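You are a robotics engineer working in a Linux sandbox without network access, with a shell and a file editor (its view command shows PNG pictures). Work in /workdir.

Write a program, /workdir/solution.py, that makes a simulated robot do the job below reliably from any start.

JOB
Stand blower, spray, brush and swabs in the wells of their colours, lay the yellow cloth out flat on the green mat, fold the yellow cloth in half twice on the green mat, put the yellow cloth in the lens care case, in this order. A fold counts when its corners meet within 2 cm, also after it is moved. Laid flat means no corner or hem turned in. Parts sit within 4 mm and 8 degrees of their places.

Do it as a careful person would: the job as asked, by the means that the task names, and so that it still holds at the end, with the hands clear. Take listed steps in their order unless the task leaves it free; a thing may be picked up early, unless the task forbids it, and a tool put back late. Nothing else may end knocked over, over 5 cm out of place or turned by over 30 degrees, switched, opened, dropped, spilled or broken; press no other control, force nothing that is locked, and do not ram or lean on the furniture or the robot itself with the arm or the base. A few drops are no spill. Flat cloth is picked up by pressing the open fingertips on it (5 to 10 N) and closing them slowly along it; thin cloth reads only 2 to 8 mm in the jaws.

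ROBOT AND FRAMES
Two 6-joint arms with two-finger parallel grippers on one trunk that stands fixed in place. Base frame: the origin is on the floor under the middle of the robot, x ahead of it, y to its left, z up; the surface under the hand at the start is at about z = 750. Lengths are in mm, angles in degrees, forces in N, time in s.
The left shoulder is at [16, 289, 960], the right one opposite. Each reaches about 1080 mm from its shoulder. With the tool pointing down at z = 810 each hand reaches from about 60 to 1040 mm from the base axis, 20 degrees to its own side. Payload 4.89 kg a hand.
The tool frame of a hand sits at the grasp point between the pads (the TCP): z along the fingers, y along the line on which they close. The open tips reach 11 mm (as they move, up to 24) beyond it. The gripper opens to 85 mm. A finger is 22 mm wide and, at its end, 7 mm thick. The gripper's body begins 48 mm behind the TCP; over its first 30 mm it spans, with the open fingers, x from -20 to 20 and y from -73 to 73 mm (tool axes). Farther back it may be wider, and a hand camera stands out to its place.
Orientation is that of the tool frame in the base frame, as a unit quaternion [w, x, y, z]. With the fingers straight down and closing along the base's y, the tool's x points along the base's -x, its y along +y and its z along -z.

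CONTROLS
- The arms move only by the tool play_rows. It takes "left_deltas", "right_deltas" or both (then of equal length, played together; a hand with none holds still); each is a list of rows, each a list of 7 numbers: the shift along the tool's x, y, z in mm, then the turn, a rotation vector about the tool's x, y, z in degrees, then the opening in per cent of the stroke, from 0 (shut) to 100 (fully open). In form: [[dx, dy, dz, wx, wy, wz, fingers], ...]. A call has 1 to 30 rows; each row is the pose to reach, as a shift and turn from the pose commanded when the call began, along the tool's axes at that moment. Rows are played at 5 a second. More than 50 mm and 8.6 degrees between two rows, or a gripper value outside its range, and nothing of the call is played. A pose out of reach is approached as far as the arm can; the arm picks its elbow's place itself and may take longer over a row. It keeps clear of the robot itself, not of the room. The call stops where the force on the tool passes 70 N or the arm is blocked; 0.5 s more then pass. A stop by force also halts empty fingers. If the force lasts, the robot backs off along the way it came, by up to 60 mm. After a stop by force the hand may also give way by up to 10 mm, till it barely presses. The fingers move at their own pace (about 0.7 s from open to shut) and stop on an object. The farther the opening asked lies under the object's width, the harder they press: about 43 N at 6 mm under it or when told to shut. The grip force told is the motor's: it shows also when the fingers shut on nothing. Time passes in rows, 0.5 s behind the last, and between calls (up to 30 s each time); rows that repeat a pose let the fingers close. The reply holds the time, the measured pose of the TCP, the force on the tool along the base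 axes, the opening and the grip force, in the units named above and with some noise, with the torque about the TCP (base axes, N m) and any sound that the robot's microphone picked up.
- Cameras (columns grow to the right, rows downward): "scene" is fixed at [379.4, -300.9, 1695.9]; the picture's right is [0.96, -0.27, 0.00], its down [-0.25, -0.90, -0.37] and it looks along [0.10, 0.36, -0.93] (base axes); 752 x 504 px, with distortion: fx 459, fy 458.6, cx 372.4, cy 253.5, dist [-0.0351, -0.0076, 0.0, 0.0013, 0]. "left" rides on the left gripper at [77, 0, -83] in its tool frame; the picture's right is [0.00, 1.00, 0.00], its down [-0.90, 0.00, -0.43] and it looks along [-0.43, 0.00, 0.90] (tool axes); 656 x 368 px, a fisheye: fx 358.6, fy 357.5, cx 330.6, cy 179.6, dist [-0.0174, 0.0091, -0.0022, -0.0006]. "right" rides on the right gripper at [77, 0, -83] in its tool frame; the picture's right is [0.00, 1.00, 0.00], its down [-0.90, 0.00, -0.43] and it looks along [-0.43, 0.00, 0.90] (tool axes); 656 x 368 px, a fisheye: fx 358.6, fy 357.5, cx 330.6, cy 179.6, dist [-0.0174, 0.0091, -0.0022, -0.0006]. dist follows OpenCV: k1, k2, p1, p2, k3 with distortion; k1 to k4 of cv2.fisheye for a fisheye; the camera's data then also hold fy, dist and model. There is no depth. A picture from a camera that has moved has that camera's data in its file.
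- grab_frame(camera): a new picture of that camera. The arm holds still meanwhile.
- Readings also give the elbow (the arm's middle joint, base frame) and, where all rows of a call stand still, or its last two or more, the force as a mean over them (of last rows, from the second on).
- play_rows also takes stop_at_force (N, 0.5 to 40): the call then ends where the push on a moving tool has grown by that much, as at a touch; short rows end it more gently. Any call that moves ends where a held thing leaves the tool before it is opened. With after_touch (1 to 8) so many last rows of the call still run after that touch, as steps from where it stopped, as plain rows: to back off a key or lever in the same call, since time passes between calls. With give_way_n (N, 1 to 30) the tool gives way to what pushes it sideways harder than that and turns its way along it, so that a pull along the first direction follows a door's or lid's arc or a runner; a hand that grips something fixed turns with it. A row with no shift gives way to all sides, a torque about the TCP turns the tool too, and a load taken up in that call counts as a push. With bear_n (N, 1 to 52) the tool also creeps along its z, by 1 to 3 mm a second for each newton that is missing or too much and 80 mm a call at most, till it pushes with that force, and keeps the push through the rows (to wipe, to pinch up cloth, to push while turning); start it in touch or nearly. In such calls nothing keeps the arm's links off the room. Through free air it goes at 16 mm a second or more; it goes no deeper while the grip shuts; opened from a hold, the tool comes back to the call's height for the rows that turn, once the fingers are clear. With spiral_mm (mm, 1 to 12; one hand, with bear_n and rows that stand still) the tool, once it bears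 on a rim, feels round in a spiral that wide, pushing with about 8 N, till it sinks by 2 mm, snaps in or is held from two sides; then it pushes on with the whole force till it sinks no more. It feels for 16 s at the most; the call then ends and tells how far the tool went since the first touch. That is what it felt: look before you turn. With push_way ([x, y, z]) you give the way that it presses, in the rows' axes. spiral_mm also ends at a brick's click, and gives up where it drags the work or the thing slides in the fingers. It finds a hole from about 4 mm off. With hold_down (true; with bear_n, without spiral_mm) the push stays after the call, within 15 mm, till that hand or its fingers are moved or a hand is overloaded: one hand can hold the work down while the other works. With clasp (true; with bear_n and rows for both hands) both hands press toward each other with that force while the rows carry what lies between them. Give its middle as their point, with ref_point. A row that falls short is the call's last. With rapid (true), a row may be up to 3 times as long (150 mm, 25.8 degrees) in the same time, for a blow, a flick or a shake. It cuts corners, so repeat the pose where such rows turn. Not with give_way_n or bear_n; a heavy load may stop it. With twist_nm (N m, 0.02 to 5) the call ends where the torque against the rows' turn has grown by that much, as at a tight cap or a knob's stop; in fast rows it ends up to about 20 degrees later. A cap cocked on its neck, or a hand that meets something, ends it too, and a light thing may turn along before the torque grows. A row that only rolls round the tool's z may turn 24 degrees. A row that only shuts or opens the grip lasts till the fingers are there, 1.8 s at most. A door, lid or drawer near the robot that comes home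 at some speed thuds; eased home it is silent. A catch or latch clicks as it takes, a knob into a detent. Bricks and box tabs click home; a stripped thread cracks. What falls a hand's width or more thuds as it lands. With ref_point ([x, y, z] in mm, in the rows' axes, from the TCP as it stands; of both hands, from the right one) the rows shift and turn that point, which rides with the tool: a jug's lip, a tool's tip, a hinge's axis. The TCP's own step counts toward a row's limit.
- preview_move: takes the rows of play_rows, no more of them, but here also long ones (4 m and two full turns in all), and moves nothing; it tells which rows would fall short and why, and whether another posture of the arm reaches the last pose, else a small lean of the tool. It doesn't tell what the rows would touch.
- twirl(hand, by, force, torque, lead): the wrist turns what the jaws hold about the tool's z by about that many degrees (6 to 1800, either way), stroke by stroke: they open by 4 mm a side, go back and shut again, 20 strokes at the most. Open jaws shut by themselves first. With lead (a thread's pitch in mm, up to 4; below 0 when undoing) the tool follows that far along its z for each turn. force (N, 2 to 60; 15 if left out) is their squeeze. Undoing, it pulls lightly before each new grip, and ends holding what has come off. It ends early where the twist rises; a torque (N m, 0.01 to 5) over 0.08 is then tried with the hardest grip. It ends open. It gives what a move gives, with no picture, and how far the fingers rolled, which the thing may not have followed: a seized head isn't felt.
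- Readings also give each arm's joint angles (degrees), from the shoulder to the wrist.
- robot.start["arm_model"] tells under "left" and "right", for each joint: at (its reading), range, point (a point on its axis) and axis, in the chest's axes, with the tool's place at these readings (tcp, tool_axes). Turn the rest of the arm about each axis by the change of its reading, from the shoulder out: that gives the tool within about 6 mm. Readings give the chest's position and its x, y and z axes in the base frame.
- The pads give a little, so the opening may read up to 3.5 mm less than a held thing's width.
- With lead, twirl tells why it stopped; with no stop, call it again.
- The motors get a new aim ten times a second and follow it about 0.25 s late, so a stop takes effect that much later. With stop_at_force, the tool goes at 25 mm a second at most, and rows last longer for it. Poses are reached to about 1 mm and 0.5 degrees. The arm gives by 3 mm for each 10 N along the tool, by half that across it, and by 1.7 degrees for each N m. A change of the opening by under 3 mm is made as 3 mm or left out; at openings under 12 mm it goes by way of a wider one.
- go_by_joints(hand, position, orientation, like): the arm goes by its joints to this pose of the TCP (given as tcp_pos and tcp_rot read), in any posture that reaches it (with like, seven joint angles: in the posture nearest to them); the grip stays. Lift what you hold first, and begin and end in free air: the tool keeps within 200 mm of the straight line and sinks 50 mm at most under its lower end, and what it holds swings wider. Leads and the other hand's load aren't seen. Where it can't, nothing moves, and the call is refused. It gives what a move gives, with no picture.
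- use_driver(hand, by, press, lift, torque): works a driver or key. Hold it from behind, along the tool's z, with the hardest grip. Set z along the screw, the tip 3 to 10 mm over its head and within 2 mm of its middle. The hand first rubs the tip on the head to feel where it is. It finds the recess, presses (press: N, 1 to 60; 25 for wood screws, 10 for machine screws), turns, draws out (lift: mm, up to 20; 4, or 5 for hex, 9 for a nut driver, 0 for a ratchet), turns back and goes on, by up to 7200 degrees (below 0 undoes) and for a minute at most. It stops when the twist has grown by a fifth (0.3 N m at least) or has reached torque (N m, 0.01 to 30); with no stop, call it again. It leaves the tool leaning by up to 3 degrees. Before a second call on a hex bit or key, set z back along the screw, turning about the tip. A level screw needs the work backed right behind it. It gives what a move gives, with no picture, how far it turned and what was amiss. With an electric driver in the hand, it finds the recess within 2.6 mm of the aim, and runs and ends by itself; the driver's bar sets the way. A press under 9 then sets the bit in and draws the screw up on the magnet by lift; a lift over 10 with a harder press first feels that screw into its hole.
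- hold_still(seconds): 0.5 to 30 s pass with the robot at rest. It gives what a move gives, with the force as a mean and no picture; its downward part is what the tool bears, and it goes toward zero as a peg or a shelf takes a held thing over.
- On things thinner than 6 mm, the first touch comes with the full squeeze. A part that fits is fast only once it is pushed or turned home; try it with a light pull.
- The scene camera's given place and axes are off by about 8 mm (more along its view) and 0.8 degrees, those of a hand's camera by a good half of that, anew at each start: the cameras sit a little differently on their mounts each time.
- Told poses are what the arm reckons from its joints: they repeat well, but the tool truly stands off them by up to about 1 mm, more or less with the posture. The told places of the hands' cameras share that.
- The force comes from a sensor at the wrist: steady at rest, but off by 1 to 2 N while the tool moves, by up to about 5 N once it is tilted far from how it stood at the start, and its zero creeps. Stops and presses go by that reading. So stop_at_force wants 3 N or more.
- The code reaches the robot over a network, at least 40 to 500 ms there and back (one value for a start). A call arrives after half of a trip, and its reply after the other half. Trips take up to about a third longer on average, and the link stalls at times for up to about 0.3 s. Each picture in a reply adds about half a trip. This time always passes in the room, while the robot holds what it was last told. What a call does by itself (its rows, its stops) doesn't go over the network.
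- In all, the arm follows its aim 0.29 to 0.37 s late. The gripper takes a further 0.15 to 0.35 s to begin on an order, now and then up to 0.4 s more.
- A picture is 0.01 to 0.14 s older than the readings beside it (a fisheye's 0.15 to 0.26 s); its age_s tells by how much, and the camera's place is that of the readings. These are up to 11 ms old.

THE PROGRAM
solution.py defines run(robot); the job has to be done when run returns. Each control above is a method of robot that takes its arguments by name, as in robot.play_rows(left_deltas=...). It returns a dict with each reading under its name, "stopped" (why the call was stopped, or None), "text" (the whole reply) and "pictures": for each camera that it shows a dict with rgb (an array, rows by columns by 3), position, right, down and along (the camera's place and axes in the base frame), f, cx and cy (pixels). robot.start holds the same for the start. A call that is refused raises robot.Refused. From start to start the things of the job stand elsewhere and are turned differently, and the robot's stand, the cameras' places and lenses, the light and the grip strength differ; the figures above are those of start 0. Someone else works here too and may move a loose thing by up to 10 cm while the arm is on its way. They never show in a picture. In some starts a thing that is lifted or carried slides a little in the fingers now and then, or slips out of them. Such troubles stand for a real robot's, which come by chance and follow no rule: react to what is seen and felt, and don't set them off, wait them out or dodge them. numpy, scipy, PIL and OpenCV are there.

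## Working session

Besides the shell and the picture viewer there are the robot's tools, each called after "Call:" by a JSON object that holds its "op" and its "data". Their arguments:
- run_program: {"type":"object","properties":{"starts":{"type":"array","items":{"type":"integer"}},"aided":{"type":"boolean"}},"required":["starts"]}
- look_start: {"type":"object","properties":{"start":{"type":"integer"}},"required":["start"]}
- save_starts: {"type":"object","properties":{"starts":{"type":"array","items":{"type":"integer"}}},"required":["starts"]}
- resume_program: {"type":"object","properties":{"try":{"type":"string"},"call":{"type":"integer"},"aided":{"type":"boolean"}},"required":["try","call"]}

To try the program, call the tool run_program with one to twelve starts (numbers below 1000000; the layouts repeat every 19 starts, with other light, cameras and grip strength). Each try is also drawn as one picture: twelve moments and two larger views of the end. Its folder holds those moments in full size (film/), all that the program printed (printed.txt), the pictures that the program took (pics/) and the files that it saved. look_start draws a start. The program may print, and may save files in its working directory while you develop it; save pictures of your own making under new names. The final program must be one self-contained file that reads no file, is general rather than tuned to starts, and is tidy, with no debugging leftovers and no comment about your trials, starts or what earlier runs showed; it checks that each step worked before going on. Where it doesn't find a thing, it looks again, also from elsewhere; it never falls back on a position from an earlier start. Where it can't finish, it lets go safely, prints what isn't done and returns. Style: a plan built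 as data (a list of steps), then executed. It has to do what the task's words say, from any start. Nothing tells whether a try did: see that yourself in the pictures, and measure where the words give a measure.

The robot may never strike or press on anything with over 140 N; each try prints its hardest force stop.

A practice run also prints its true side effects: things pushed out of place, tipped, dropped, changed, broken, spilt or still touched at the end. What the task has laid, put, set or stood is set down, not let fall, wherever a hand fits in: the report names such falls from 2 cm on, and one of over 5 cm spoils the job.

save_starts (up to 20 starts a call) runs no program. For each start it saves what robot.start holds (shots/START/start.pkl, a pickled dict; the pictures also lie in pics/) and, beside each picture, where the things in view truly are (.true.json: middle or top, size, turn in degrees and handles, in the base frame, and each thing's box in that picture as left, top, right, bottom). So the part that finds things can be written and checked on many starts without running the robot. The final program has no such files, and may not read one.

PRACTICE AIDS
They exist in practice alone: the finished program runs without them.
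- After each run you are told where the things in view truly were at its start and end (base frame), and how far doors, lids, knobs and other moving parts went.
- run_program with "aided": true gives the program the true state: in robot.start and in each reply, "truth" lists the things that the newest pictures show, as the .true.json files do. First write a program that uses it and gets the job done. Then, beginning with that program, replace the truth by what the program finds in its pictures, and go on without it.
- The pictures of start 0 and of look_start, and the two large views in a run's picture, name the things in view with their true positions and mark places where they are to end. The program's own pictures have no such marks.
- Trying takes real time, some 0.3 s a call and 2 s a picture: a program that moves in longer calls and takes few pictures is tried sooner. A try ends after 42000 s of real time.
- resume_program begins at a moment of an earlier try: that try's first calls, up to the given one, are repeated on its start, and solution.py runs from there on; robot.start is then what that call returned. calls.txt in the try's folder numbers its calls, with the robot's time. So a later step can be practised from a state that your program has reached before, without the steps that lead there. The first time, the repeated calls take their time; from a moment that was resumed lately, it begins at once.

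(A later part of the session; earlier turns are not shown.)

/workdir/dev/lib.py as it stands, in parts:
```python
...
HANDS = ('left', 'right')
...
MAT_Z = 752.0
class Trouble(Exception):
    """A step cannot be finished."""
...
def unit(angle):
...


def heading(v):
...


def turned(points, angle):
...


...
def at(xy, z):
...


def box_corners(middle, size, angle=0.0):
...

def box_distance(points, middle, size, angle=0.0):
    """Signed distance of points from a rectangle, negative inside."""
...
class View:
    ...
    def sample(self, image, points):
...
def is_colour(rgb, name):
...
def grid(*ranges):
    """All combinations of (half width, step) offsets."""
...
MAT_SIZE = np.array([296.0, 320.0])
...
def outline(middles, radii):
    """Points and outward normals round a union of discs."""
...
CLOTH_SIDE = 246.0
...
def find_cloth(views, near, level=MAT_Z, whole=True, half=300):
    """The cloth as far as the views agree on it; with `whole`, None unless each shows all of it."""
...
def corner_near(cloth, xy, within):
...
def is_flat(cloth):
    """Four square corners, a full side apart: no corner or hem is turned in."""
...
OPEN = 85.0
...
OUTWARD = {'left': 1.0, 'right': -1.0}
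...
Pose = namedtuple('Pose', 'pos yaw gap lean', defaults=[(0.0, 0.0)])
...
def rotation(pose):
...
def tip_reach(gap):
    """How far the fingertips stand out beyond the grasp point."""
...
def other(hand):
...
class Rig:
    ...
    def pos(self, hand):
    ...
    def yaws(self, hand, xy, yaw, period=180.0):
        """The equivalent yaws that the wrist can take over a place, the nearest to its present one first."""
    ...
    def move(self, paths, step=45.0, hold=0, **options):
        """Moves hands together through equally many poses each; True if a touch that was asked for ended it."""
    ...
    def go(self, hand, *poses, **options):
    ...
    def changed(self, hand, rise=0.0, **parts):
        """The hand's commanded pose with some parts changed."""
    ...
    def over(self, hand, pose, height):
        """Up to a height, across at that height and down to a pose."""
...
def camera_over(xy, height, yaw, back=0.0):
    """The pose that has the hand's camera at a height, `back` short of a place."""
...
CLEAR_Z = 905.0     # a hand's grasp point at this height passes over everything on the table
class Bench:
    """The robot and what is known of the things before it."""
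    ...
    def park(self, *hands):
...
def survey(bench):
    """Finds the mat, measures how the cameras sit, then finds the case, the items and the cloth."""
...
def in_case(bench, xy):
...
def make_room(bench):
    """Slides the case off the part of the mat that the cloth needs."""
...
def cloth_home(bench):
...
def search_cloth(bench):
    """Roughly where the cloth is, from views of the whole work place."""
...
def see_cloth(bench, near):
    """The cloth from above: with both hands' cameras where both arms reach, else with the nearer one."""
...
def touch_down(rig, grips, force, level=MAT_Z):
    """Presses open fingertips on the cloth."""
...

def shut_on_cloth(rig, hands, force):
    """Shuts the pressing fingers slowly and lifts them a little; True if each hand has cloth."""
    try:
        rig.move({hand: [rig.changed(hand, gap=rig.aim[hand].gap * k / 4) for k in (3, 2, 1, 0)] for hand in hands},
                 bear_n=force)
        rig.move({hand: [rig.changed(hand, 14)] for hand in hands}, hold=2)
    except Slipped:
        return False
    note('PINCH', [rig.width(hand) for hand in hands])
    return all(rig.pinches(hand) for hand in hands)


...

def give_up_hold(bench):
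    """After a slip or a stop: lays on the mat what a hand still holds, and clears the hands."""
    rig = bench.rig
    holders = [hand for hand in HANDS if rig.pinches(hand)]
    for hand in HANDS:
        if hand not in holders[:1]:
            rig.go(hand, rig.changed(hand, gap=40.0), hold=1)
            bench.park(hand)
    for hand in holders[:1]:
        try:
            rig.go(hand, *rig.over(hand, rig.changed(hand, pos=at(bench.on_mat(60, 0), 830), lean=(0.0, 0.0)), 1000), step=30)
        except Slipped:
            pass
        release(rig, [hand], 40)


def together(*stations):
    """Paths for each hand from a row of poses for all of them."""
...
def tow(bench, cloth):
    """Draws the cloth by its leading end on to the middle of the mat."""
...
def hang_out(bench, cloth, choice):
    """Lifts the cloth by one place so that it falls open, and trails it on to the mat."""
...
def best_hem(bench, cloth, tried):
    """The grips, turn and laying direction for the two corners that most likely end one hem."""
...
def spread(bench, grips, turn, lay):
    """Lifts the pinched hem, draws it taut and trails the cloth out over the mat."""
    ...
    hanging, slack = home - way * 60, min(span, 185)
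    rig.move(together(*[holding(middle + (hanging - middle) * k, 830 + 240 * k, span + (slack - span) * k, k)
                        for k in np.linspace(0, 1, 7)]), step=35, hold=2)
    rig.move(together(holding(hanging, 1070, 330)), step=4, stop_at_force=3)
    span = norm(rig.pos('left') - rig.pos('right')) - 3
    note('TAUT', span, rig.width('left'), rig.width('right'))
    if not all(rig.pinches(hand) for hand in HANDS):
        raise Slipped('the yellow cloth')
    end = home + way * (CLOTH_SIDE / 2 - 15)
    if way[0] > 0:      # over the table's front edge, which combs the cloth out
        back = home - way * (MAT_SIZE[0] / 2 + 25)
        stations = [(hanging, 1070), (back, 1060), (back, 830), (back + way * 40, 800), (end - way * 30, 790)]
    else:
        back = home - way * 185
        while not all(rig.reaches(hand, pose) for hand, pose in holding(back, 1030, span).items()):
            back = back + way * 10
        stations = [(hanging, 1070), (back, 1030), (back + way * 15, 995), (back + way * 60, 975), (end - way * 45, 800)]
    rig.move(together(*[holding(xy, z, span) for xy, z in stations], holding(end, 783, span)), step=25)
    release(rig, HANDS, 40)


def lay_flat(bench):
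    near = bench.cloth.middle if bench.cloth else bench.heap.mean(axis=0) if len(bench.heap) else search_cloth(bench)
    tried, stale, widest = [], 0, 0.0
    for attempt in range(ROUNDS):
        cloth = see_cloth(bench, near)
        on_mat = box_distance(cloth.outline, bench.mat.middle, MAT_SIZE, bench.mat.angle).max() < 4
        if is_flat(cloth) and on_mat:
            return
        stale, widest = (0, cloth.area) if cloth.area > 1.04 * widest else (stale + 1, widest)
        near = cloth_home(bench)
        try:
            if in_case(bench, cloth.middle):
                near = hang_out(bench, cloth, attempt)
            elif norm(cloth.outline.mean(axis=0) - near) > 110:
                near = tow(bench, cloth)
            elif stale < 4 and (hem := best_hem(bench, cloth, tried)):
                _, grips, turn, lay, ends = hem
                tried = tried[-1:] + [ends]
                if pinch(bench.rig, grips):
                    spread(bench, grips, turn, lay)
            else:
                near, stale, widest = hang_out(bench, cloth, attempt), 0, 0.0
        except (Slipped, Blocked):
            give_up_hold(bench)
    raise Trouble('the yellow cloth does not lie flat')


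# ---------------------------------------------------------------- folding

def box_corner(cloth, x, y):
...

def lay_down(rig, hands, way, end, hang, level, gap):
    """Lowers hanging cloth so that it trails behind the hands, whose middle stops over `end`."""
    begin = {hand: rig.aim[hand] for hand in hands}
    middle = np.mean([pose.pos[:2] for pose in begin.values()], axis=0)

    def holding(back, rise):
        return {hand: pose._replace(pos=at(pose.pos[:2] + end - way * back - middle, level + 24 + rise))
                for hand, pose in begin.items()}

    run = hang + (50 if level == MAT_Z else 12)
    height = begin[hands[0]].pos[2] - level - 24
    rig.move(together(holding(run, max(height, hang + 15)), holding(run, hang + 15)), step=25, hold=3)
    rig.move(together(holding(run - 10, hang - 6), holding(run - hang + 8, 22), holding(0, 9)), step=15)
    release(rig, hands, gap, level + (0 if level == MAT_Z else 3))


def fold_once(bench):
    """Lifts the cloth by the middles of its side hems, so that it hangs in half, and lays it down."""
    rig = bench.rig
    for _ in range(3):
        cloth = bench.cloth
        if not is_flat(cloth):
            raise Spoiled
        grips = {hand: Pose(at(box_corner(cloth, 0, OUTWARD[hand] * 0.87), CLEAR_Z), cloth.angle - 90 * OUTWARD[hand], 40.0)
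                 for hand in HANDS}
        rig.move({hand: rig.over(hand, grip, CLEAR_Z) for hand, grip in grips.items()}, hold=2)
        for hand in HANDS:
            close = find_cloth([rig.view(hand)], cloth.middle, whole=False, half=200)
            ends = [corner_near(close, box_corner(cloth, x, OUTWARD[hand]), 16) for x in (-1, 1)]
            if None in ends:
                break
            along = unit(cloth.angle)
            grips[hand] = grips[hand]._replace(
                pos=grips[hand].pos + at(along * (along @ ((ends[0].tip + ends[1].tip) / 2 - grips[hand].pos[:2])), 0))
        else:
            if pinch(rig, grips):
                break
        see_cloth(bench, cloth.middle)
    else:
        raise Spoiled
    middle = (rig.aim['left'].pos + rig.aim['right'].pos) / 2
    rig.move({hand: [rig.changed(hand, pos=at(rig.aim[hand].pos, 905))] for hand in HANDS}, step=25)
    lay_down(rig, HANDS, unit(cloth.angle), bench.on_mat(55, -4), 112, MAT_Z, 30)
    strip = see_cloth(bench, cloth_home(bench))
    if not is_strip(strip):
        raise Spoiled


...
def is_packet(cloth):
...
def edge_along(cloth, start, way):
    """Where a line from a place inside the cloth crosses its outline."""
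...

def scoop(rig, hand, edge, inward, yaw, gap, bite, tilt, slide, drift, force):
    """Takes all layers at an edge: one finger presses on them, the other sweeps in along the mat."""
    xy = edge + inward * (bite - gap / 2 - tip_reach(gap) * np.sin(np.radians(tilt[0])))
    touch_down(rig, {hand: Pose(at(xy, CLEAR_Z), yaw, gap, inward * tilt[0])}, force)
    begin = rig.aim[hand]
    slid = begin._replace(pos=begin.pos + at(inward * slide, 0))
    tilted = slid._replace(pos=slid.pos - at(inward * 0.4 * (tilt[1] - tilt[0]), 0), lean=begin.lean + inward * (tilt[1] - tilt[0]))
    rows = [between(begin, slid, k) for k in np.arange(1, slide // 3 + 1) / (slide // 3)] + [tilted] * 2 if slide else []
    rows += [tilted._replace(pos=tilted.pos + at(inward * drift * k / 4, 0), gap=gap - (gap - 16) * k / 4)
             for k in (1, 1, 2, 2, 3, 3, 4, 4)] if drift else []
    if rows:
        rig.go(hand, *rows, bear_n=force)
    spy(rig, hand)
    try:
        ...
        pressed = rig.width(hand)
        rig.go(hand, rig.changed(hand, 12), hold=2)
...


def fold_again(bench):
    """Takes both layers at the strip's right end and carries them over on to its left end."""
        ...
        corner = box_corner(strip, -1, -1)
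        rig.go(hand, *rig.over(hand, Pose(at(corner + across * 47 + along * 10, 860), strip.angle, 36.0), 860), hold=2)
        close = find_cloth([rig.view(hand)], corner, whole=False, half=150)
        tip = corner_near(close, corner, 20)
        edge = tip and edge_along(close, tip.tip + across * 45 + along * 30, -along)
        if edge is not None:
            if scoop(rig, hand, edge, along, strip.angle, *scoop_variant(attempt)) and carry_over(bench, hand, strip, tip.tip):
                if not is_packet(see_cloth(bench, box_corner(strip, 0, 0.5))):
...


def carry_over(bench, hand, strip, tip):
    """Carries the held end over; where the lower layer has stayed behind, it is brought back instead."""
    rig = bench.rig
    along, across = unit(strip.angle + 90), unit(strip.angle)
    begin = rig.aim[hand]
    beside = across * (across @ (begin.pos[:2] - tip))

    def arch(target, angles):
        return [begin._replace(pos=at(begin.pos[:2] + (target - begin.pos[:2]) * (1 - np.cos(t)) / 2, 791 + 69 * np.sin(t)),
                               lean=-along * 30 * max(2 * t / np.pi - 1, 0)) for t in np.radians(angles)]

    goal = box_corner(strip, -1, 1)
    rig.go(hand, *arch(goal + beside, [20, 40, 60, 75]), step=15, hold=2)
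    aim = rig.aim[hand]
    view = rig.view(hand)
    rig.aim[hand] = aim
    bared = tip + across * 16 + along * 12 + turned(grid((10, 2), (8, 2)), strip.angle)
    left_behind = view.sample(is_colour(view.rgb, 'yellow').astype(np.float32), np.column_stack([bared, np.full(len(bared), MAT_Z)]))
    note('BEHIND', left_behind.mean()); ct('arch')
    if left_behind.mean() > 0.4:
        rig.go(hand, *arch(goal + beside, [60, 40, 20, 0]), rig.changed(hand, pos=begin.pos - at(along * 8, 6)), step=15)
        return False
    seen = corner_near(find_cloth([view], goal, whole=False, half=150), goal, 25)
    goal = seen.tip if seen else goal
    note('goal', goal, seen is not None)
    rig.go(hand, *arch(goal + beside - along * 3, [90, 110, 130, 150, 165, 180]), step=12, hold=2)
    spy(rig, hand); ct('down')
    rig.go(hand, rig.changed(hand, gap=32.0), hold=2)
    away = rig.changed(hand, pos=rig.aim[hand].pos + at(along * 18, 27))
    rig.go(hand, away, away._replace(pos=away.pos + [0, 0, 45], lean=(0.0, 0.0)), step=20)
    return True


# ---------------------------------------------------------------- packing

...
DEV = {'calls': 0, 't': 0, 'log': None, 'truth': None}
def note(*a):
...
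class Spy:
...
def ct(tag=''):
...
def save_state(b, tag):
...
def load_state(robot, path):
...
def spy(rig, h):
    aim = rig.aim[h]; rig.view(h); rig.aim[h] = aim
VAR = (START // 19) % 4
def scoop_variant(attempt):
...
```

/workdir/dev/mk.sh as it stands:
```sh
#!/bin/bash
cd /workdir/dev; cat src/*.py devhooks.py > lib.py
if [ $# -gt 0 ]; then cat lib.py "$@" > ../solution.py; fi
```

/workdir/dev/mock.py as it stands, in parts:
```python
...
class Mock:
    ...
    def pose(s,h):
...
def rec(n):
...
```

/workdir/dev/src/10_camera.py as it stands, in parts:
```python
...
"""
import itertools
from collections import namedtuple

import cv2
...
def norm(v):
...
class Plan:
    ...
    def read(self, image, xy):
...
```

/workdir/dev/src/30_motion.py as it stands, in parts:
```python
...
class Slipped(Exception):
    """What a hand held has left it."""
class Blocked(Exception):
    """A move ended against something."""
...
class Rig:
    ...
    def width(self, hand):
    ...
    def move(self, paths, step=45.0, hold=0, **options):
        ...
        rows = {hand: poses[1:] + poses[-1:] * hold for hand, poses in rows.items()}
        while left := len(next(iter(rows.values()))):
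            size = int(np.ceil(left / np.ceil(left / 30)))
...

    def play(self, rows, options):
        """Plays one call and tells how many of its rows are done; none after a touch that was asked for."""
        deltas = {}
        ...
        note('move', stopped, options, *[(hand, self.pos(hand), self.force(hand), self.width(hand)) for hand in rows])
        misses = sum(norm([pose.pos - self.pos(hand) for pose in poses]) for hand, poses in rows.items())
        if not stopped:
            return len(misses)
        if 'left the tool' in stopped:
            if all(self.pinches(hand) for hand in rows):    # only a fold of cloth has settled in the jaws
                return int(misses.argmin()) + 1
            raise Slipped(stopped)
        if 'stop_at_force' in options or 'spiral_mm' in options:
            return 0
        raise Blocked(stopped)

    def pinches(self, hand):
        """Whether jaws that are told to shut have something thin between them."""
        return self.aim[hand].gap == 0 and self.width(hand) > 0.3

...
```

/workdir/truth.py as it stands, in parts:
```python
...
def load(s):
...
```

View /tmp/m.jpg

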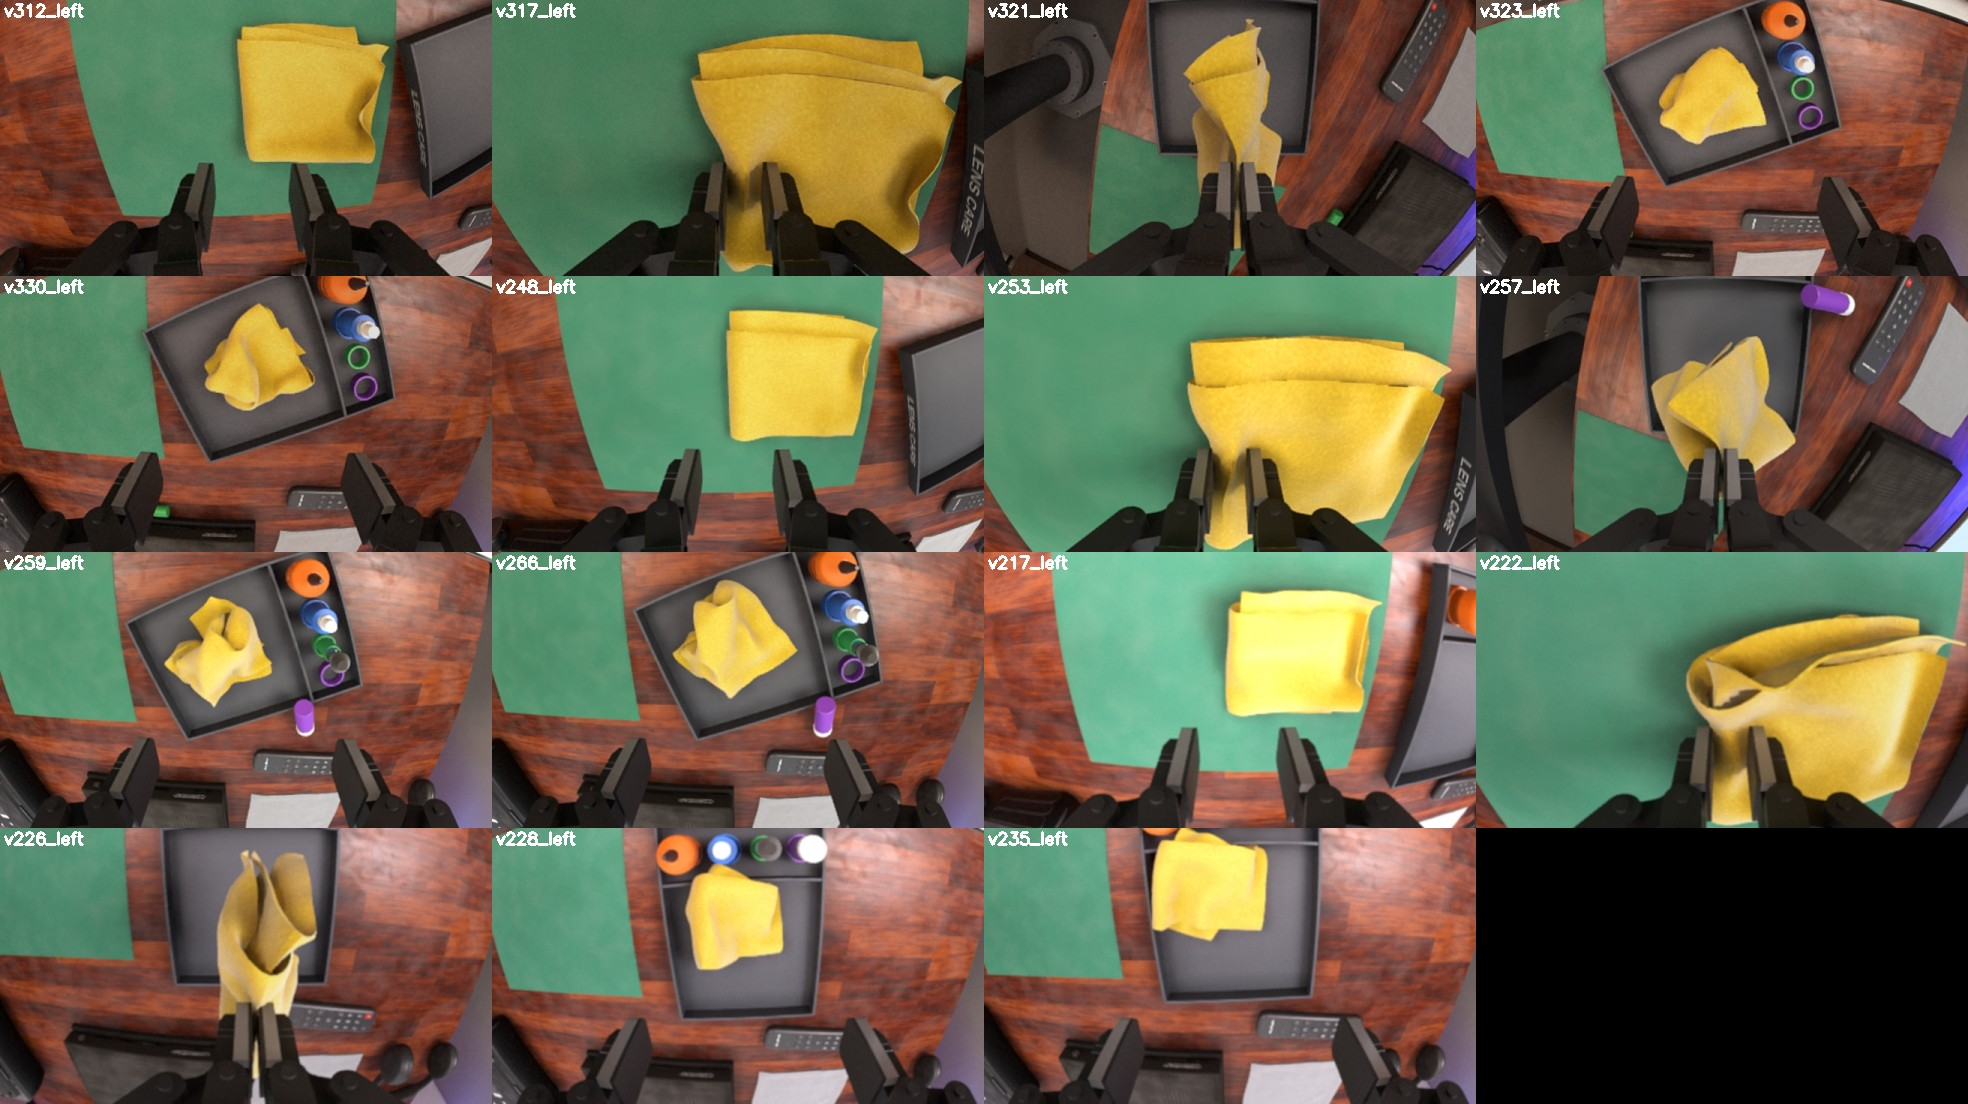

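```bash
cd /workdir
cp dev/src/50_cloth.py dev/old_50_cloth_017.py
python3 - <<'E'
import re
p='/workdir/dev/src/30_motion.py'; s=open(p).read()
old=s[s.index("        while left := len(next(iter(rows.values()))):"):s.index("    def play(self")]
new='''        for _ in range(12):
            left = len(next(iter(rows.values())))
            if not left:
                return False
            size = int(np.ceil(left / np.ceil(left / 30)))
            played = self.play({hand: poses[:size] for hand, poses in rows.items()}, options)
            if played is None:
                return True
            rows = {hand: poses[played:] for hand, poses in rows.items()}
        raise Blocked('the move does not come to its end')

'''
s=s.replace(old,new)
old=s[s.index("        misses = sum(norm([pose.pos"):s.index("    def pinches")]
new='''        if not stopped:
            return len(poses)
        if 'left the tool' in stopped:
            if all(self.pinches(hand) for hand in rows):    # only a fold of cloth has settled in the jaws
                return int(re.search(r'row (\\d+)', stopped)[1]) - 1
            raise Slipped(stopped)
        if 'stop_at_force' in options or 'spiral_mm' in options:
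            return None
        raise Blocked(stopped)

'''
s=s.replace(old,new).replace("tells how many of its rows are done; none after","tells how many of its rows are done; None after")
s=s.replace("return self.aim[hand].gap == 0 and self.width(hand) > 0.3","return self.aim[hand].gap < 7 and self.width(hand) > 0.3")
open(p,'w').write(s)
p='/workdir/dev/src/10_camera.py'; s=open(p).read()
s=s.replace("import itertools\n","import itertools\nimport re\n"); open(p,'w').write(s)
E
grep -h "left the tool" runs/017_start*/log.txt | sed 's/.*move //; s/; the comm.*//' | sed 's/row [0-9]*/row N/' | sort | uniq -c; cat dev/mock.py
```

```text
      6 stopped in row N (left hand): the held thing left the tool
      3 stopped in row N (right hand): the held thing left the tool
import sys, os; sys.path.insert(0,'/workdir'); sys.path.insert(0,'/workdir/dev')
os.makedirs('/tmp/mock_start%s'%(sys.argv[1] if len(sys.argv)>1 else 0),exist_ok=True); os.chdir('/tmp/mock_start%s'%(sys.argv[1] if len(sys.argv)>1 else 0))
import lib; from lib import *
st=pickle.load(open('/workdir/shots/7/start.pkl','rb'))
CAM=np.array([[0,1,0],[-.9026,0,-.4305],[-.4305,0,.9026]]).T
class Mock:
    class Refused(Exception): pass
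    def __init__(s,shapes,readings):
        s.start={**st,**readings}; s.r={k:v for k,v in s.start.items() if k!='pictures'}; s.shapes=shapes; s.t=0; s.held=False
    def pose(s,h):
        w,x,y,z=s.r[h+'_tcp_rot']; return np.array(s.r[h+'_tcp_pos'],float),Rot.from_quat([x,y,z,w])
    def play_rows(s,**k):
        stopped=None
        for h in HANDS:
            rows=k.get(h+'_deltas')
            if not rows: continue
            assert 1<=len(rows)<=30
            p,R=s.pose(h); last=(np.zeros(3),Rot.identity())
            if 'stop_at_force' in k: rows=rows[:max(len(rows)//5,1)]; stopped='touch'
            for r in rows:
                q=Rot.from_rotvec(r[3:6],degrees=True)
                assert norm(r[:3]-last[0])<=50 and np.degrees((last[1].inv()*q).magnitude())<=8.6,(r,last)
                last=(np.array(r[:3]),q)
            p=p+R.apply(last[0]); R=R*last[1]; g=rows[-1][6]*.85
            if 'bear_n' in k: p[2]=777
            if p[2]<772: print('LOW',h,p)
            if g==0: s.held=True
            if g>0 and s.held and s.r[h+'_width']<3: s.held=False; s.shapes=s.shapes[1:] or s.shapes
            x,y,z,w=R.as_quat(); s.r.update({h+'_tcp_pos':p.tolist(),h+'_tcp_rot':[w,x,y,z],h+'_width':max(g,2.)})
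        s.t+=len(k.get("left_deltas") or k["right_deltas"])*.2+.7
        return {**s.r,'stopped':stopped,'text':'','time_s':s.t}
    def grab_frame(s,camera):
        pic=dict(st['pictures'][camera])
        if camera!='scene':
            p,R=s.pose(camera); pic['position']=p+R.apply([77,0,-83]); A=R.as_matrix()@CAM
            pic['right'],pic['down'],pic['along']=A.T
        v=View(pic); H,W=v.rgb.shape[:2]; px=np.stack(np.meshgrid(np.arange(W),np.arange(H)),-1).reshape(-1,2)
        xy=v.on_level(px,754); im=np.zeros((H*W,3),np.uint8)+[110,50,35]
        im[box_distance(xy,[544,10],MAT_SIZE)<0]=[70,140,95]
        poly=s.shapes[0]
        if s.held and len(s.shapes)==3: poly=box_corners([545,55],[124,150],2)
        im=im.reshape(H,W,3).astype(np.uint8)
        if len(poly)==4: poly=np.concatenate([np.linspace(a,b,30) for a,b in zip(poly,np.roll(poly,-1,0))])
        uv=v.project(np.column_stack([poly,np.full(len(poly),754)])); uv=uv[uv[:,0]>-999]
        if len(uv): cv2.fillPoly(im,[np.int32(uv*16)],(230,185,50),shift=4)
        pic['rgb']=im
        return {'pictures':{camera:pic},'time_s':s.t}
def rec(n):
    d=pickle.load(open(f'/workdir/runs/{n}_right.pkl','rb')); t=[x for x in d['truth'] if x['name']=='yellow cloth'][0]; m=[x for x in d['truth'] if x['name']=='green mat'][0]
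    return find_cloth([View(d['pic'],d['mount'])],t['centre'][:2]).outline[::2]-m['top'][:2]+[544,10]
if __name__=='__main__':
    shapes=[rec('007_start64/v106'),rec('007_start64/v117'),rec('007_start49/v161'),rec('007_start73/v178'),rec('007_start64/v137')+[0,20],box_corners([545,5],[124,246],2),box_corners([545,66],[128,130],2),box_corners([550,290],[128,130],-19)]
    path='/workdir/runs/007_start64/state_room.pkl'
    b=load_state(Spy(Mock(shapes,pickle.load(open(path,'rb'))['readings'])),path); b.rig.mounts={}
    lib.locate_case=lambda bench,hand,view=None: bench.case
    for f in (lay_flat,fold_once,fold_again,pack): f(b); print('done',f.__name__,DEV['t'])
    hang_out(b,b.cloth,0); b.cloth=see_cloth(b,b.cloth.middle); give_up_hold(b); print(search_cloth(b))
```

```bash
cd /workdir; python3 - <<'E'
p='/workdir/dev/src/50_cloth.py'; s=open(p).read()
def swap(a,b,new):
    global s
    i=s.index(a); j=s.index(b,i) if b else len(s); s=s[:i]+new+s[j:]

swap("def shut_on_cloth","def give_up_hold",'''def shut_on_cloth(rig, hands, force, shut=0.0):
    """Shuts the pressing fingers slowly and lifts them a little; True if each hand has cloth."""
    try:
        rig.move({hand: [rig.changed(hand, gap=max(rig.aim[hand].gap * k / 4, shut)) for k in (3, 2, 1, 0)] for hand in hands},
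                 bear_n=force)
        pressed = [rig.width(hand) for hand in hands]
        rig.move({hand: [rig.changed(hand, 14)] for hand in hands}, hold=2)
    except Slipped:
        return False
    note('PINCH', pressed, [rig.width(hand) for hand in hands])
    return all(rig.pinches(hand) for hand in hands)


def pinch(rig, grips, level=MAT_Z):
    touch_down(rig, grips, 7, level)
    if shut_on_cloth(rig, grips, 7):
        return True
    release(rig, grips, 40, level)
    return False


def release(rig, hands, gap, level=MAT_Z, height=3):
    """Lets cloth go with the fingertips at a small height over it, and rises."""
    rig.move({hand: [rig.changed(hand, pos=at(rig.aim[hand].pos, level + 24 + height))] for hand in hands}, step=15)
    rig.move({hand: [rig.changed(hand, gap=gap)] for hand in hands}, hold=2)
    rig.move({hand: [rig.changed(hand, 25), rig.changed(hand, 70)] for hand in hands}, step=25)


def tips_at(pose, xy, z, lean=(0.0, 0.0)):
    """A pose changed so that its fingertips, leaning, are at a place."""
    pose = pose._replace(lean=np.asarray(lean, float))
    return pose._replace(pos=at(xy, z) - tip_reach(pose.gap) * rotation(pose).apply([0, 0, 1]))


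def slip_off(rig, hands, way, gap):
    """Opens hands that lean out along a direction, the lower finger staying put, and draws them out from under the cloth."""
    def opened(hand, share, out=0.0, rise=0.0):
        pose = rig.aim[hand]
        cos, sin = unit(norm(pose.lean))
        return pose._replace(pos=pose.pos + at(-way * cos, sin) * gap * share / 2 + at(way * out, rise), gap=gap * share)

    rig.move({hand: [opened(hand, 0.5), opened(hand, 1)] for hand in hands}, hold=2)
    rig.move({hand: [rig.changed(hand, pos=rig.aim[hand].pos + at(way * out, rise)) for out, rise in ((30, 6), (42, 30))]
              for hand in hands}, step=10)
    rig.move({hand: [rig.changed(hand, 50, lean=(0.0, 0.0))] for hand in hands})


''')
s=s.replace("end = home + way * (CLOTH_SIDE / 2 - 15)","end = home + way * (CLOTH_SIDE / 2 - 22)")
s=s.replace('''holding(end, 783, span)), step=25)
    release(rig, HANDS, 40)''','''holding(end, 780 + V['air'], span)), step=25)
    release(rig, HANDS, 44, height=V['air'])''')
s=s.replace("(back + way * 40, 800), (end - way * 30, 790)]","(back + way * 40, 800), (end - way * 30, 797)]")
s=s.replace("(end - way * 45, 800)]","(end - way * 45, 805)]")
swap("def lay_flat","# ---------------------------------------------------------------- folding",'''def stroke(rig, grips, shift):
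    """Presses fingertips on the cloth and draws it along the mat."""
    touch_down(rig, grips, 5)
    rig.move({hand: [rig.changed(hand, pos=rig.aim[hand].pos + at(shift, 0))] for hand in grips}, step=5, hold=1, bear_n=5)
    rig.move({hand: [rig.changed(hand, 45)] for hand in grips}, step=20)


def smooth(bench, cloth):
    """Draws the cloth to and fro by its hems; the mat pulls out what is rucked or turned under behind."""
    rig = bench.rig
    middle = cloth.middle
    for axis in (0, 1):
        along = unit(cloth.angle + 90 * axis)
        offset = along @ (middle - cloth_home(bench))
        side = -1.0 if offset > 0 else 1.0
        for way, length in ((along * side, 30 + abs(offset)), (-along * side, 30)):
            place = middle + way * (cloth.size[axis] / 2 - 34)
            if axis == 0 and V['two']:
                grips = {hand: Pose(at(place + unit(cloth.angle + 90) * OUTWARD[hand] * 92, CLEAR_Z),
                                    cloth.angle - 90 * OUTWARD[hand], 0.0) for hand in HANDS}
            else:
                hand = 'left' if way[1] > 0.5 else 'right'
                grips = {hand: Pose(at(place, CLEAR_Z), cloth.angle - 90 * OUTWARD[hand] * axis, OPEN)}
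                bench.park(other(hand))
            stroke(rig, grips, way * length)
            middle = middle + way * (length - 4)
            peek(bench, 'stroke')


def is_spread(cloth):
    tips = np.array([c.tip for c in cloth.corners if abs(c.angle - 90) < 28]).reshape(-1, 2)
    return len(tips) >= 3 and cloth.size.min() > 222 and cloth.size.max() < 262 and cloth.area > 0.9 * CLOTH_SIDE ** 2


def lay_flat(bench):
    near = bench.cloth.middle if bench.cloth else bench.heap.mean(axis=0) if len(bench.heap) else search_cloth(bench)
    tried, stale, widest, smoothed = [], 0, 0.0, 0
    for attempt in range(ROUNDS):
        cloth = see_cloth(bench, near)
        on_mat = box_distance(cloth.outline, bench.mat.middle, MAT_SIZE, bench.mat.angle).max() < 4
        if is_flat(cloth) and on_mat and smoothed:
            return
        stale, widest = (0, cloth.area) if cloth.area > 1.04 * widest else (stale + 1, widest)
        near = cloth_home(bench)
        try:
            if in_case(bench, cloth.middle) or V['hang'] and attempt == 0:
                near = hang_out(bench, cloth, attempt)
            elif norm(cloth.outline.mean(axis=0) - near) > 110:
                near = tow(bench, cloth)
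            elif is_spread(cloth) and not smoothed:
                smooth(bench, cloth)
                smoothed, stale = 1, 0
            elif stale < 4 and (hem := best_hem(bench, cloth, tried)):
                _, grips, turn, lay, ends = hem
                tried, smoothed = tried[-1:] + [ends], 0
                if pinch(bench.rig, grips):
                    spread(bench, grips, turn, lay)
            else:
                near, stale, widest, smoothed = hang_out(bench, cloth, attempt), 0, 0.0, 0
        except (Slipped, Blocked):
            give_up_hold(bench)
    raise Trouble('the yellow cloth does not lie flat')


''')
swap("def lay_down","def fold_once",'''def lay_down(rig, hands, way, end, hang, run, level, lean, gap):
    """Lowers hanging cloth so that it trails behind the fingertips, whose middle stops over `end`."""
    begin = {hand: rig.aim[hand] for hand in hands}
    middle = np.mean([pose.pos[:2] for pose in begin.values()], axis=0)

    def holding(back, rise, share=0.0):
        return {hand: tips_at(pose, pose.pos[:2] + end - way * back - middle, level + rise, -way * lean * share)
                for hand, pose in begin.items()}

    height = begin[hands[0]].pos[2] - level - 24
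    rig.move(together(holding(run, max(height, hang + 15)), holding(run, hang + 15)), step=25, hold=3)
    rig.move(together(holding(run - 10, hang - 6), holding(run - hang + 8, 24, 0.7), holding(0, 11, 1.0)), step=15, hold=1)
    if lean:
        slip_off(rig, hands, way, gap)
    else:
        release(rig, hands, gap, level)


''')
s=s.replace("along * (along @ ((ends[0].tip + ends[1].tip) / 2 - grips[hand].pos[:2]))","along * (along @ ((ends[0].tip + ends[1].tip) / 2 - grips[hand].pos[:2]) + V['off'])")
s=s.replace("lay_down(rig, HANDS, unit(cloth.angle), bench.on_mat(55, -4), 112, MAT_Z, 30)","lay_down(rig, HANDS, unit(cloth.angle), bench.on_mat(50, -4), 108, 158, MAT_Z, V['lean1'], 30)")
swap("def scoop","def fold_again",'''def scoop(rig, hand, edge, inward, yaw, gap, bite, tilts, force, shut):
    """Takes all layers at an edge: one finger presses on them, the other sweeps in along the mat."""
    def pose(width, z):
        tilt = np.interp(width, [16, gap], tilts[::-1])
        tips = tips_at(Pose(None, yaw, width), edge + inward * (bite - width / 2), 0, inward * tilt)
        return tips._replace(pos=at(tips.pos, z + tip_reach(width) - tip_reach(gap)))

    touch_down(rig, {hand: pose(gap, CLEAR_Z)}, force)
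    note('TOUCHED', rig.pos(hand)[2] - tip_reach(gap) - MAT_Z, rig.readings[hand + '_moment'])
    z = rig.aim[hand].pos[2]
    rig.go(hand, *[pose(width, z) for width in np.repeat(np.linspace(gap, 18, int((gap - 18) / 4) + 1)[1:], 2)], bear_n=force)
    spy(rig, hand)
    return shut_on_cloth(rig, [hand], force, shut)


''')
s=s.replace("Pose(at(corner + across * 47 + along * 10, 860), strip.angle, 36.0)","Pose(at(corner + across * 47 + along * 10, 860), strip.angle, 50.0)")
s=s.replace("*scoop_variant(attempt))","*V['scoop'])").replace("tip.tip + across * 45 + along * 30","tip.tip + across * V['side'] + along * 30")
swap("def carry_over","# ---------------------------------------------------------------- packing",'''def carry_over(bench, hand, strip, tip):
    """Carries the held end over; where the lower layer has stayed behind, it is brought back instead."""
    rig = bench.rig
    along, across = unit(strip.angle + 90), unit(strip.angle)
    begin = rig.aim[hand]
    beside = across * (across @ (begin.pos[:2] - tip)) - along * (V['scoop'][1] + 2)

    def arch(target, angles):
        return [tips_at(begin, begin.pos[:2] + (target - begin.pos[:2]) * (1 - np.cos(t)) / 2, MAT_Z + 15 + 55 * np.sin(t),
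                        -along * V['lean2'] * max(2 * t / np.pi - 1, 0)) for t in np.radians(angles)]

    goal = box_corner(strip, -1, 1)
    rig.go(hand, *arch(goal + beside, [20, 40, 60, 80]), step=15, hold=2)
    aim = rig.aim[hand]
    view = rig.view(hand)
    rig.aim[hand] = aim
    bared = tip + across * 16 + along * 12 + turned(grid((10, 2), (8, 2)), strip.angle)
    left_behind = view.sample(is_colour(view.rgb, 'yellow').astype(np.float32), np.column_stack([bared, np.full(len(bared), MAT_Z)]))
    note('BEHIND', left_behind.mean()); ct('arch')
    if left_behind.mean() > 0.4:
        rig.go(hand, *arch(goal + beside, [60, 40, 20, 0]), rig.changed(hand, pos=begin.pos - at(along * 20, 6)), step=15)
        return False
    seen = corner_near(find_cloth([view], goal, whole=False, half=150), goal, 25)
    note('goal', goal, seen and seen.tip, 'beside', beside)
    rig.go(hand, *arch(goal + beside, [95, 110, 130, 150, 165, 180]), step=12, hold=2)
    spy(rig, hand); ct('down')
    slip_off(rig, [hand], along, 34)
    return True


''')
open(p,'w').write(s)

p='/workdir/dev/devhooks.py'; s=open(p).read()
i=s.index("VAR = (START")
s=s[:i]+'''V = {}
def peek(b, tag):
    b.rig.view('scene'); return ct(tag)
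def gaps(oc):
    return [int(round(norm(oc[i] - oc[j]))) for i, j in itertools.combinations(range(4), 2)]
def inspect(b, spots, tag, level=MAT_Z):
    """spots: hand -> (xy, yaw)"""
    rig = b.rig
    for h in HANDS:
        if h not in spots: b.park(h)
    for back, height in ((110, 150), (45, 170)):
        rig.move({h: rig.over(h, camera_over(xy, level + height, yaw, back), 850) for h, (xy, yaw) in spots.items()}, hold=2)
        for h in spots: rig.view(h); note('INSPECT', tag, h, xy_list(spots[h][0]))
def xy_list(p): return [round(float(x), 1) for x in p]
'''
open(p,'w').write(s)
E
cat > dev/e13.py <<'E'
ROUNDS = 7
SC = {'a': (52., 44, (2.5, 4), 7, 0.), 'b': (40., 32, (3, 4), 7, 0.), 'c': (52., 44, (2.5, 4), 7, 5.), 'd': (40., 32, (3, 4), 7, 5.)}
PK = {'F': ('F2', 0, (56., 48, (3.5, 5.5), 6, 0.)), 'H': ('H2', 0, (52., 44, (3.5, 5.5), 6, 0.)), 'h': ('H2', 22, (52., 44, (3.5, 5.5), 6, 6.)),
      'I': ('H1', 22, (52., 44, (3.5, 5.5), 6, 0.)), 'C': ('C', 0, (60., 52, (3, 5), 6, 0.))}
TABLE = {76: (18, 1, 0, 0, 0, 'a', 45, 40, 'HF'), 77: (18, 0, 1, 0, 30, 'b', 45, 40, 'CH'), 78: (28, 1, 0, -4, 0, 'c', 45, 40, 'FI'), 80: (28, 0, 1, -4, 30, 'd', 45, 40, 'Ih'),
         81: (18, 1, 1, 0, 30, 'a', 58, 40, 'hC'), 84: (18, 0, 0, -4, 0, 'b', 32, 40, 'HI'), 86: (28, 1, 1, -4, 30, 'b', 58, 25, 'FC'), 88: (10, 0, 0, 0, 0, 'a', 32, 25, 'CF'),
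         90: (10, 1, 1, -4, 0, 'd', 58, 40, 'IH'), 91: (18, 1, 0, 0, 30, 'c', 32, 40, 'hF'), 92: (28, 0, 1, 0, 0, 'b', 45, 40, 'HC'), 93: (18, 1, 0, -4, 30, 'a', 45, 40, 'Fh')}
def transport(b, key):
    rig = b.rig; kind, shift, sc = PK[key]; p = b.cloth; note('TRANSPORT', key)
    hand = 'left'; b.park('right')
    oc = ct('before'); sx, sy = np.sign(turned(oc[:, :2].mean(0) - p.middle, -p.angle))
    ax, ay = unit(p.angle) * sx, unit(p.angle + 90) * sy
    out = {'F2': -ay, 'H2': ay, 'H1': ax, 'C': (ax + ay) / 2 ** .5}[kind]
    start = p.middle + {'F2': 0, 'H2': ax, 'H1': ay, 'C': 0}[kind] * shift
    edge = box_corner(p, sx, sy) - out * 4 if kind == 'C' else edge_along(p, start, out)
    yaw = rig.yaws(hand, edge, heading(out) + 90)[0]
    if not scoop(rig, hand, edge, -out, yaw, *sc): note('MISSED'); release(rig, [hand], 44); see_cloth(b, p.middle); return
    size = 174 if kind == 'C' else 123; hang = size - sc[1] + 5
    a = rig.aim[hand]
    rig.go(hand, tips_at(a, a.pos[:2] - out * 12, MAT_Z + 45), tips_at(a, a.pos[:2] - out * (hang - 10), MAT_Z + hang + 5), tips_at(a, a.pos[:2] - out * (hang - 10), MAT_Z + 170), step=15, hold=3)
    spy(rig, hand); oc = ct('hang'); note('GAPS hang', gaps(oc), rig.width(hand))
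    lay_down(rig, [hand], out, b.on_mat(0, 0) + out * (size / 2 - sc[1]), hang, hang + 22, MAT_Z, 30, 36)
    p = see_cloth(b, b.on_mat(0, 0)); oc = ct('moved'); note('GAPS moved', key, gaps(oc))
    inspect(b, {'left': (oc[:, :2].mean(0), p.angle - 45)}, 'moved')
def run(robot):
    b = Bench(Spy(robot)); rig = b.rig
    air, two, hang, off, lean1, sc, side, lean2, pk = TABLE[START]
    V.update(air=air, two=two, hang=hang, off=off, lean1=lean1, scoop=SC[sc], side=side, lean2=lean2); note('V', TABLE[START])
    try:
        survey(b); make_room(b); save_state(b, 'room')
        try: lay_flat(b); note('DONE flat')
        except Trouble as e:
            note('NOT FLAT', e); see_cloth(b, cloth_home(b))
            if not is_spread(b.cloth): return
        save_state(b, 'flat')
        globals().update(is_flat=lambda c: True, is_strip=lambda c: c.size[0] < 160 and c.size[1] > 220, is_packet=lambda c: c.size.max() < 170)
        fold_once(b); s = b.cloth; note('GAPS fold1', gaps(ct('fold1'))); save_state(b, 'strip')
        inspect(b, {h: (box_corner(s, -1, OUTWARD[h]), s.angle - 45 * OUTWARD[h]) for h in HANDS}, 'strip')
        fold_again(b); oc = ct('fold2'); note('GAPS fold2', gaps(oc)); save_state(b, 'packet')
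        inspect(b, {'left': (oc[:, :2].mean(0), b.cloth.angle - 45)}, 'packet')
        for key in pk:
            if not is_packet(b.cloth): break
            transport(b, key)
    except Exception: note(traceback.format_exc()); print('exception')
E
dev/mk.sh e13.py; cat > /tmp/mk13.py <<'E'
import sys; sys.argv=['x','76']; sys.path.insert(0,'/workdir/dev')
import mock; from mock import *
import lib
exec(open('/workdir/dev/e13.py').read(), lib.__dict__)
for START in (76,77):
  air, two, hang, off, lean1, sc, side, lean2, pk = lib.TABLE[START]
  lib.V.update(air=air, two=two, hang=0, off=off, lean1=lean1, scoop=lib.SC[sc], side=side, lean2=lean2)
  shapes=[rec('007_start64/v106'),rec('007_start64/v117'),rec('007_start64/v137')+[0,20],box_corners([545,5],[124,246],2),box_corners([545,66],[128,130],2),box_corners([545,10],[128,130],-9)]
  path='/workdir/runs/007_start64/state_room.pkl'
  m=Mock(shapes,pickle.load(open(path,'rb'))['readings'])
  b=load_state(Spy(m),path); b.rig.mounts={}
  lib.ct=lambda tag='':np.array([[490,120,753]]*4,float)
  m.shapes=shapes[2:3]; lib.smooth(b,see_cloth(b,[544,10.]*np.ones(2))); print('smooth',DEV['t'])
  m.shapes=shapes[:2]+shapes[2:3]*9; m.held=False; b.cloth=None; lib.lay_flat(b); print('flat',DEV['t'])
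  m.shapes=shapes[2:]; m.held=False; lib.fold_once(b); print('f1',DEV['t']); s=b.cloth
  lib.inspect(b, {h: (box_corner(s, -1, OUTWARD[h]), s.angle - 45 * OUTWARD[h]) for h in HANDS}, 'strip')
  lib.fold_again(b); print('f2',DEV['t'])
  for k in 'HFIC': lib.transport(b,k); print(k,DEV['t'])
E
python3 /tmp/mk13.py 2>&1 | tail -30
```

```text
LOW right [545.9 -71.7 771.5]
LOW left [538.92  63.38 771.5 ]
smooth 49.89999999999999
LOW right [545.9  -71.83 771.5 ]
LOW left [538.93  63.32 771.5 ]
flat 160.20000000000002
f1 187.10000000000005
f2 224.70000000000007
H 267.4000000000001
F 306.20000000000016
I 345.6000000000002
C 388.60000000000025
LOW right [456.46  12.28 770.  ]
LOW right [607.55  20.08 771.5 ]
LOW right [545.9 -71.7 771.5]
LOW left [538.92  63.38 770.  ]
smooth 50.099999999999994
LOW right [456.2   12.08 770.  ]
LOW right [608.05  19.91 771.5 ]
LOW right [545.9  -71.83 771.5 ]
LOW left [538.93  63.32 770.  ]
flat 160.60000000000002
f1 189.30000000000004
f2 226.10000000000008
H 268.8000000000001
F 307.6000000000002
I 347.0000000000002
C 390.0000000000003
```

```bash
cd /workdir; ls; wc -l solution.py dev/src/*.py dev/e13.py dev/devhooks.py
```

```text
dev
pics
plotl.py
runs
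shots
solution.py
start0
summ.py
summ.txt
truth.py
  1825 solution.py
   217 dev/src/10_camera.py
   396 dev/src/20_vision.py
   175 dev/src/30_motion.py
   410 dev/src/40_items.py
   520 dev/src/50_cloth.py
    44 dev/e13.py
    63 dev/devhooks.py
  3650 total
```

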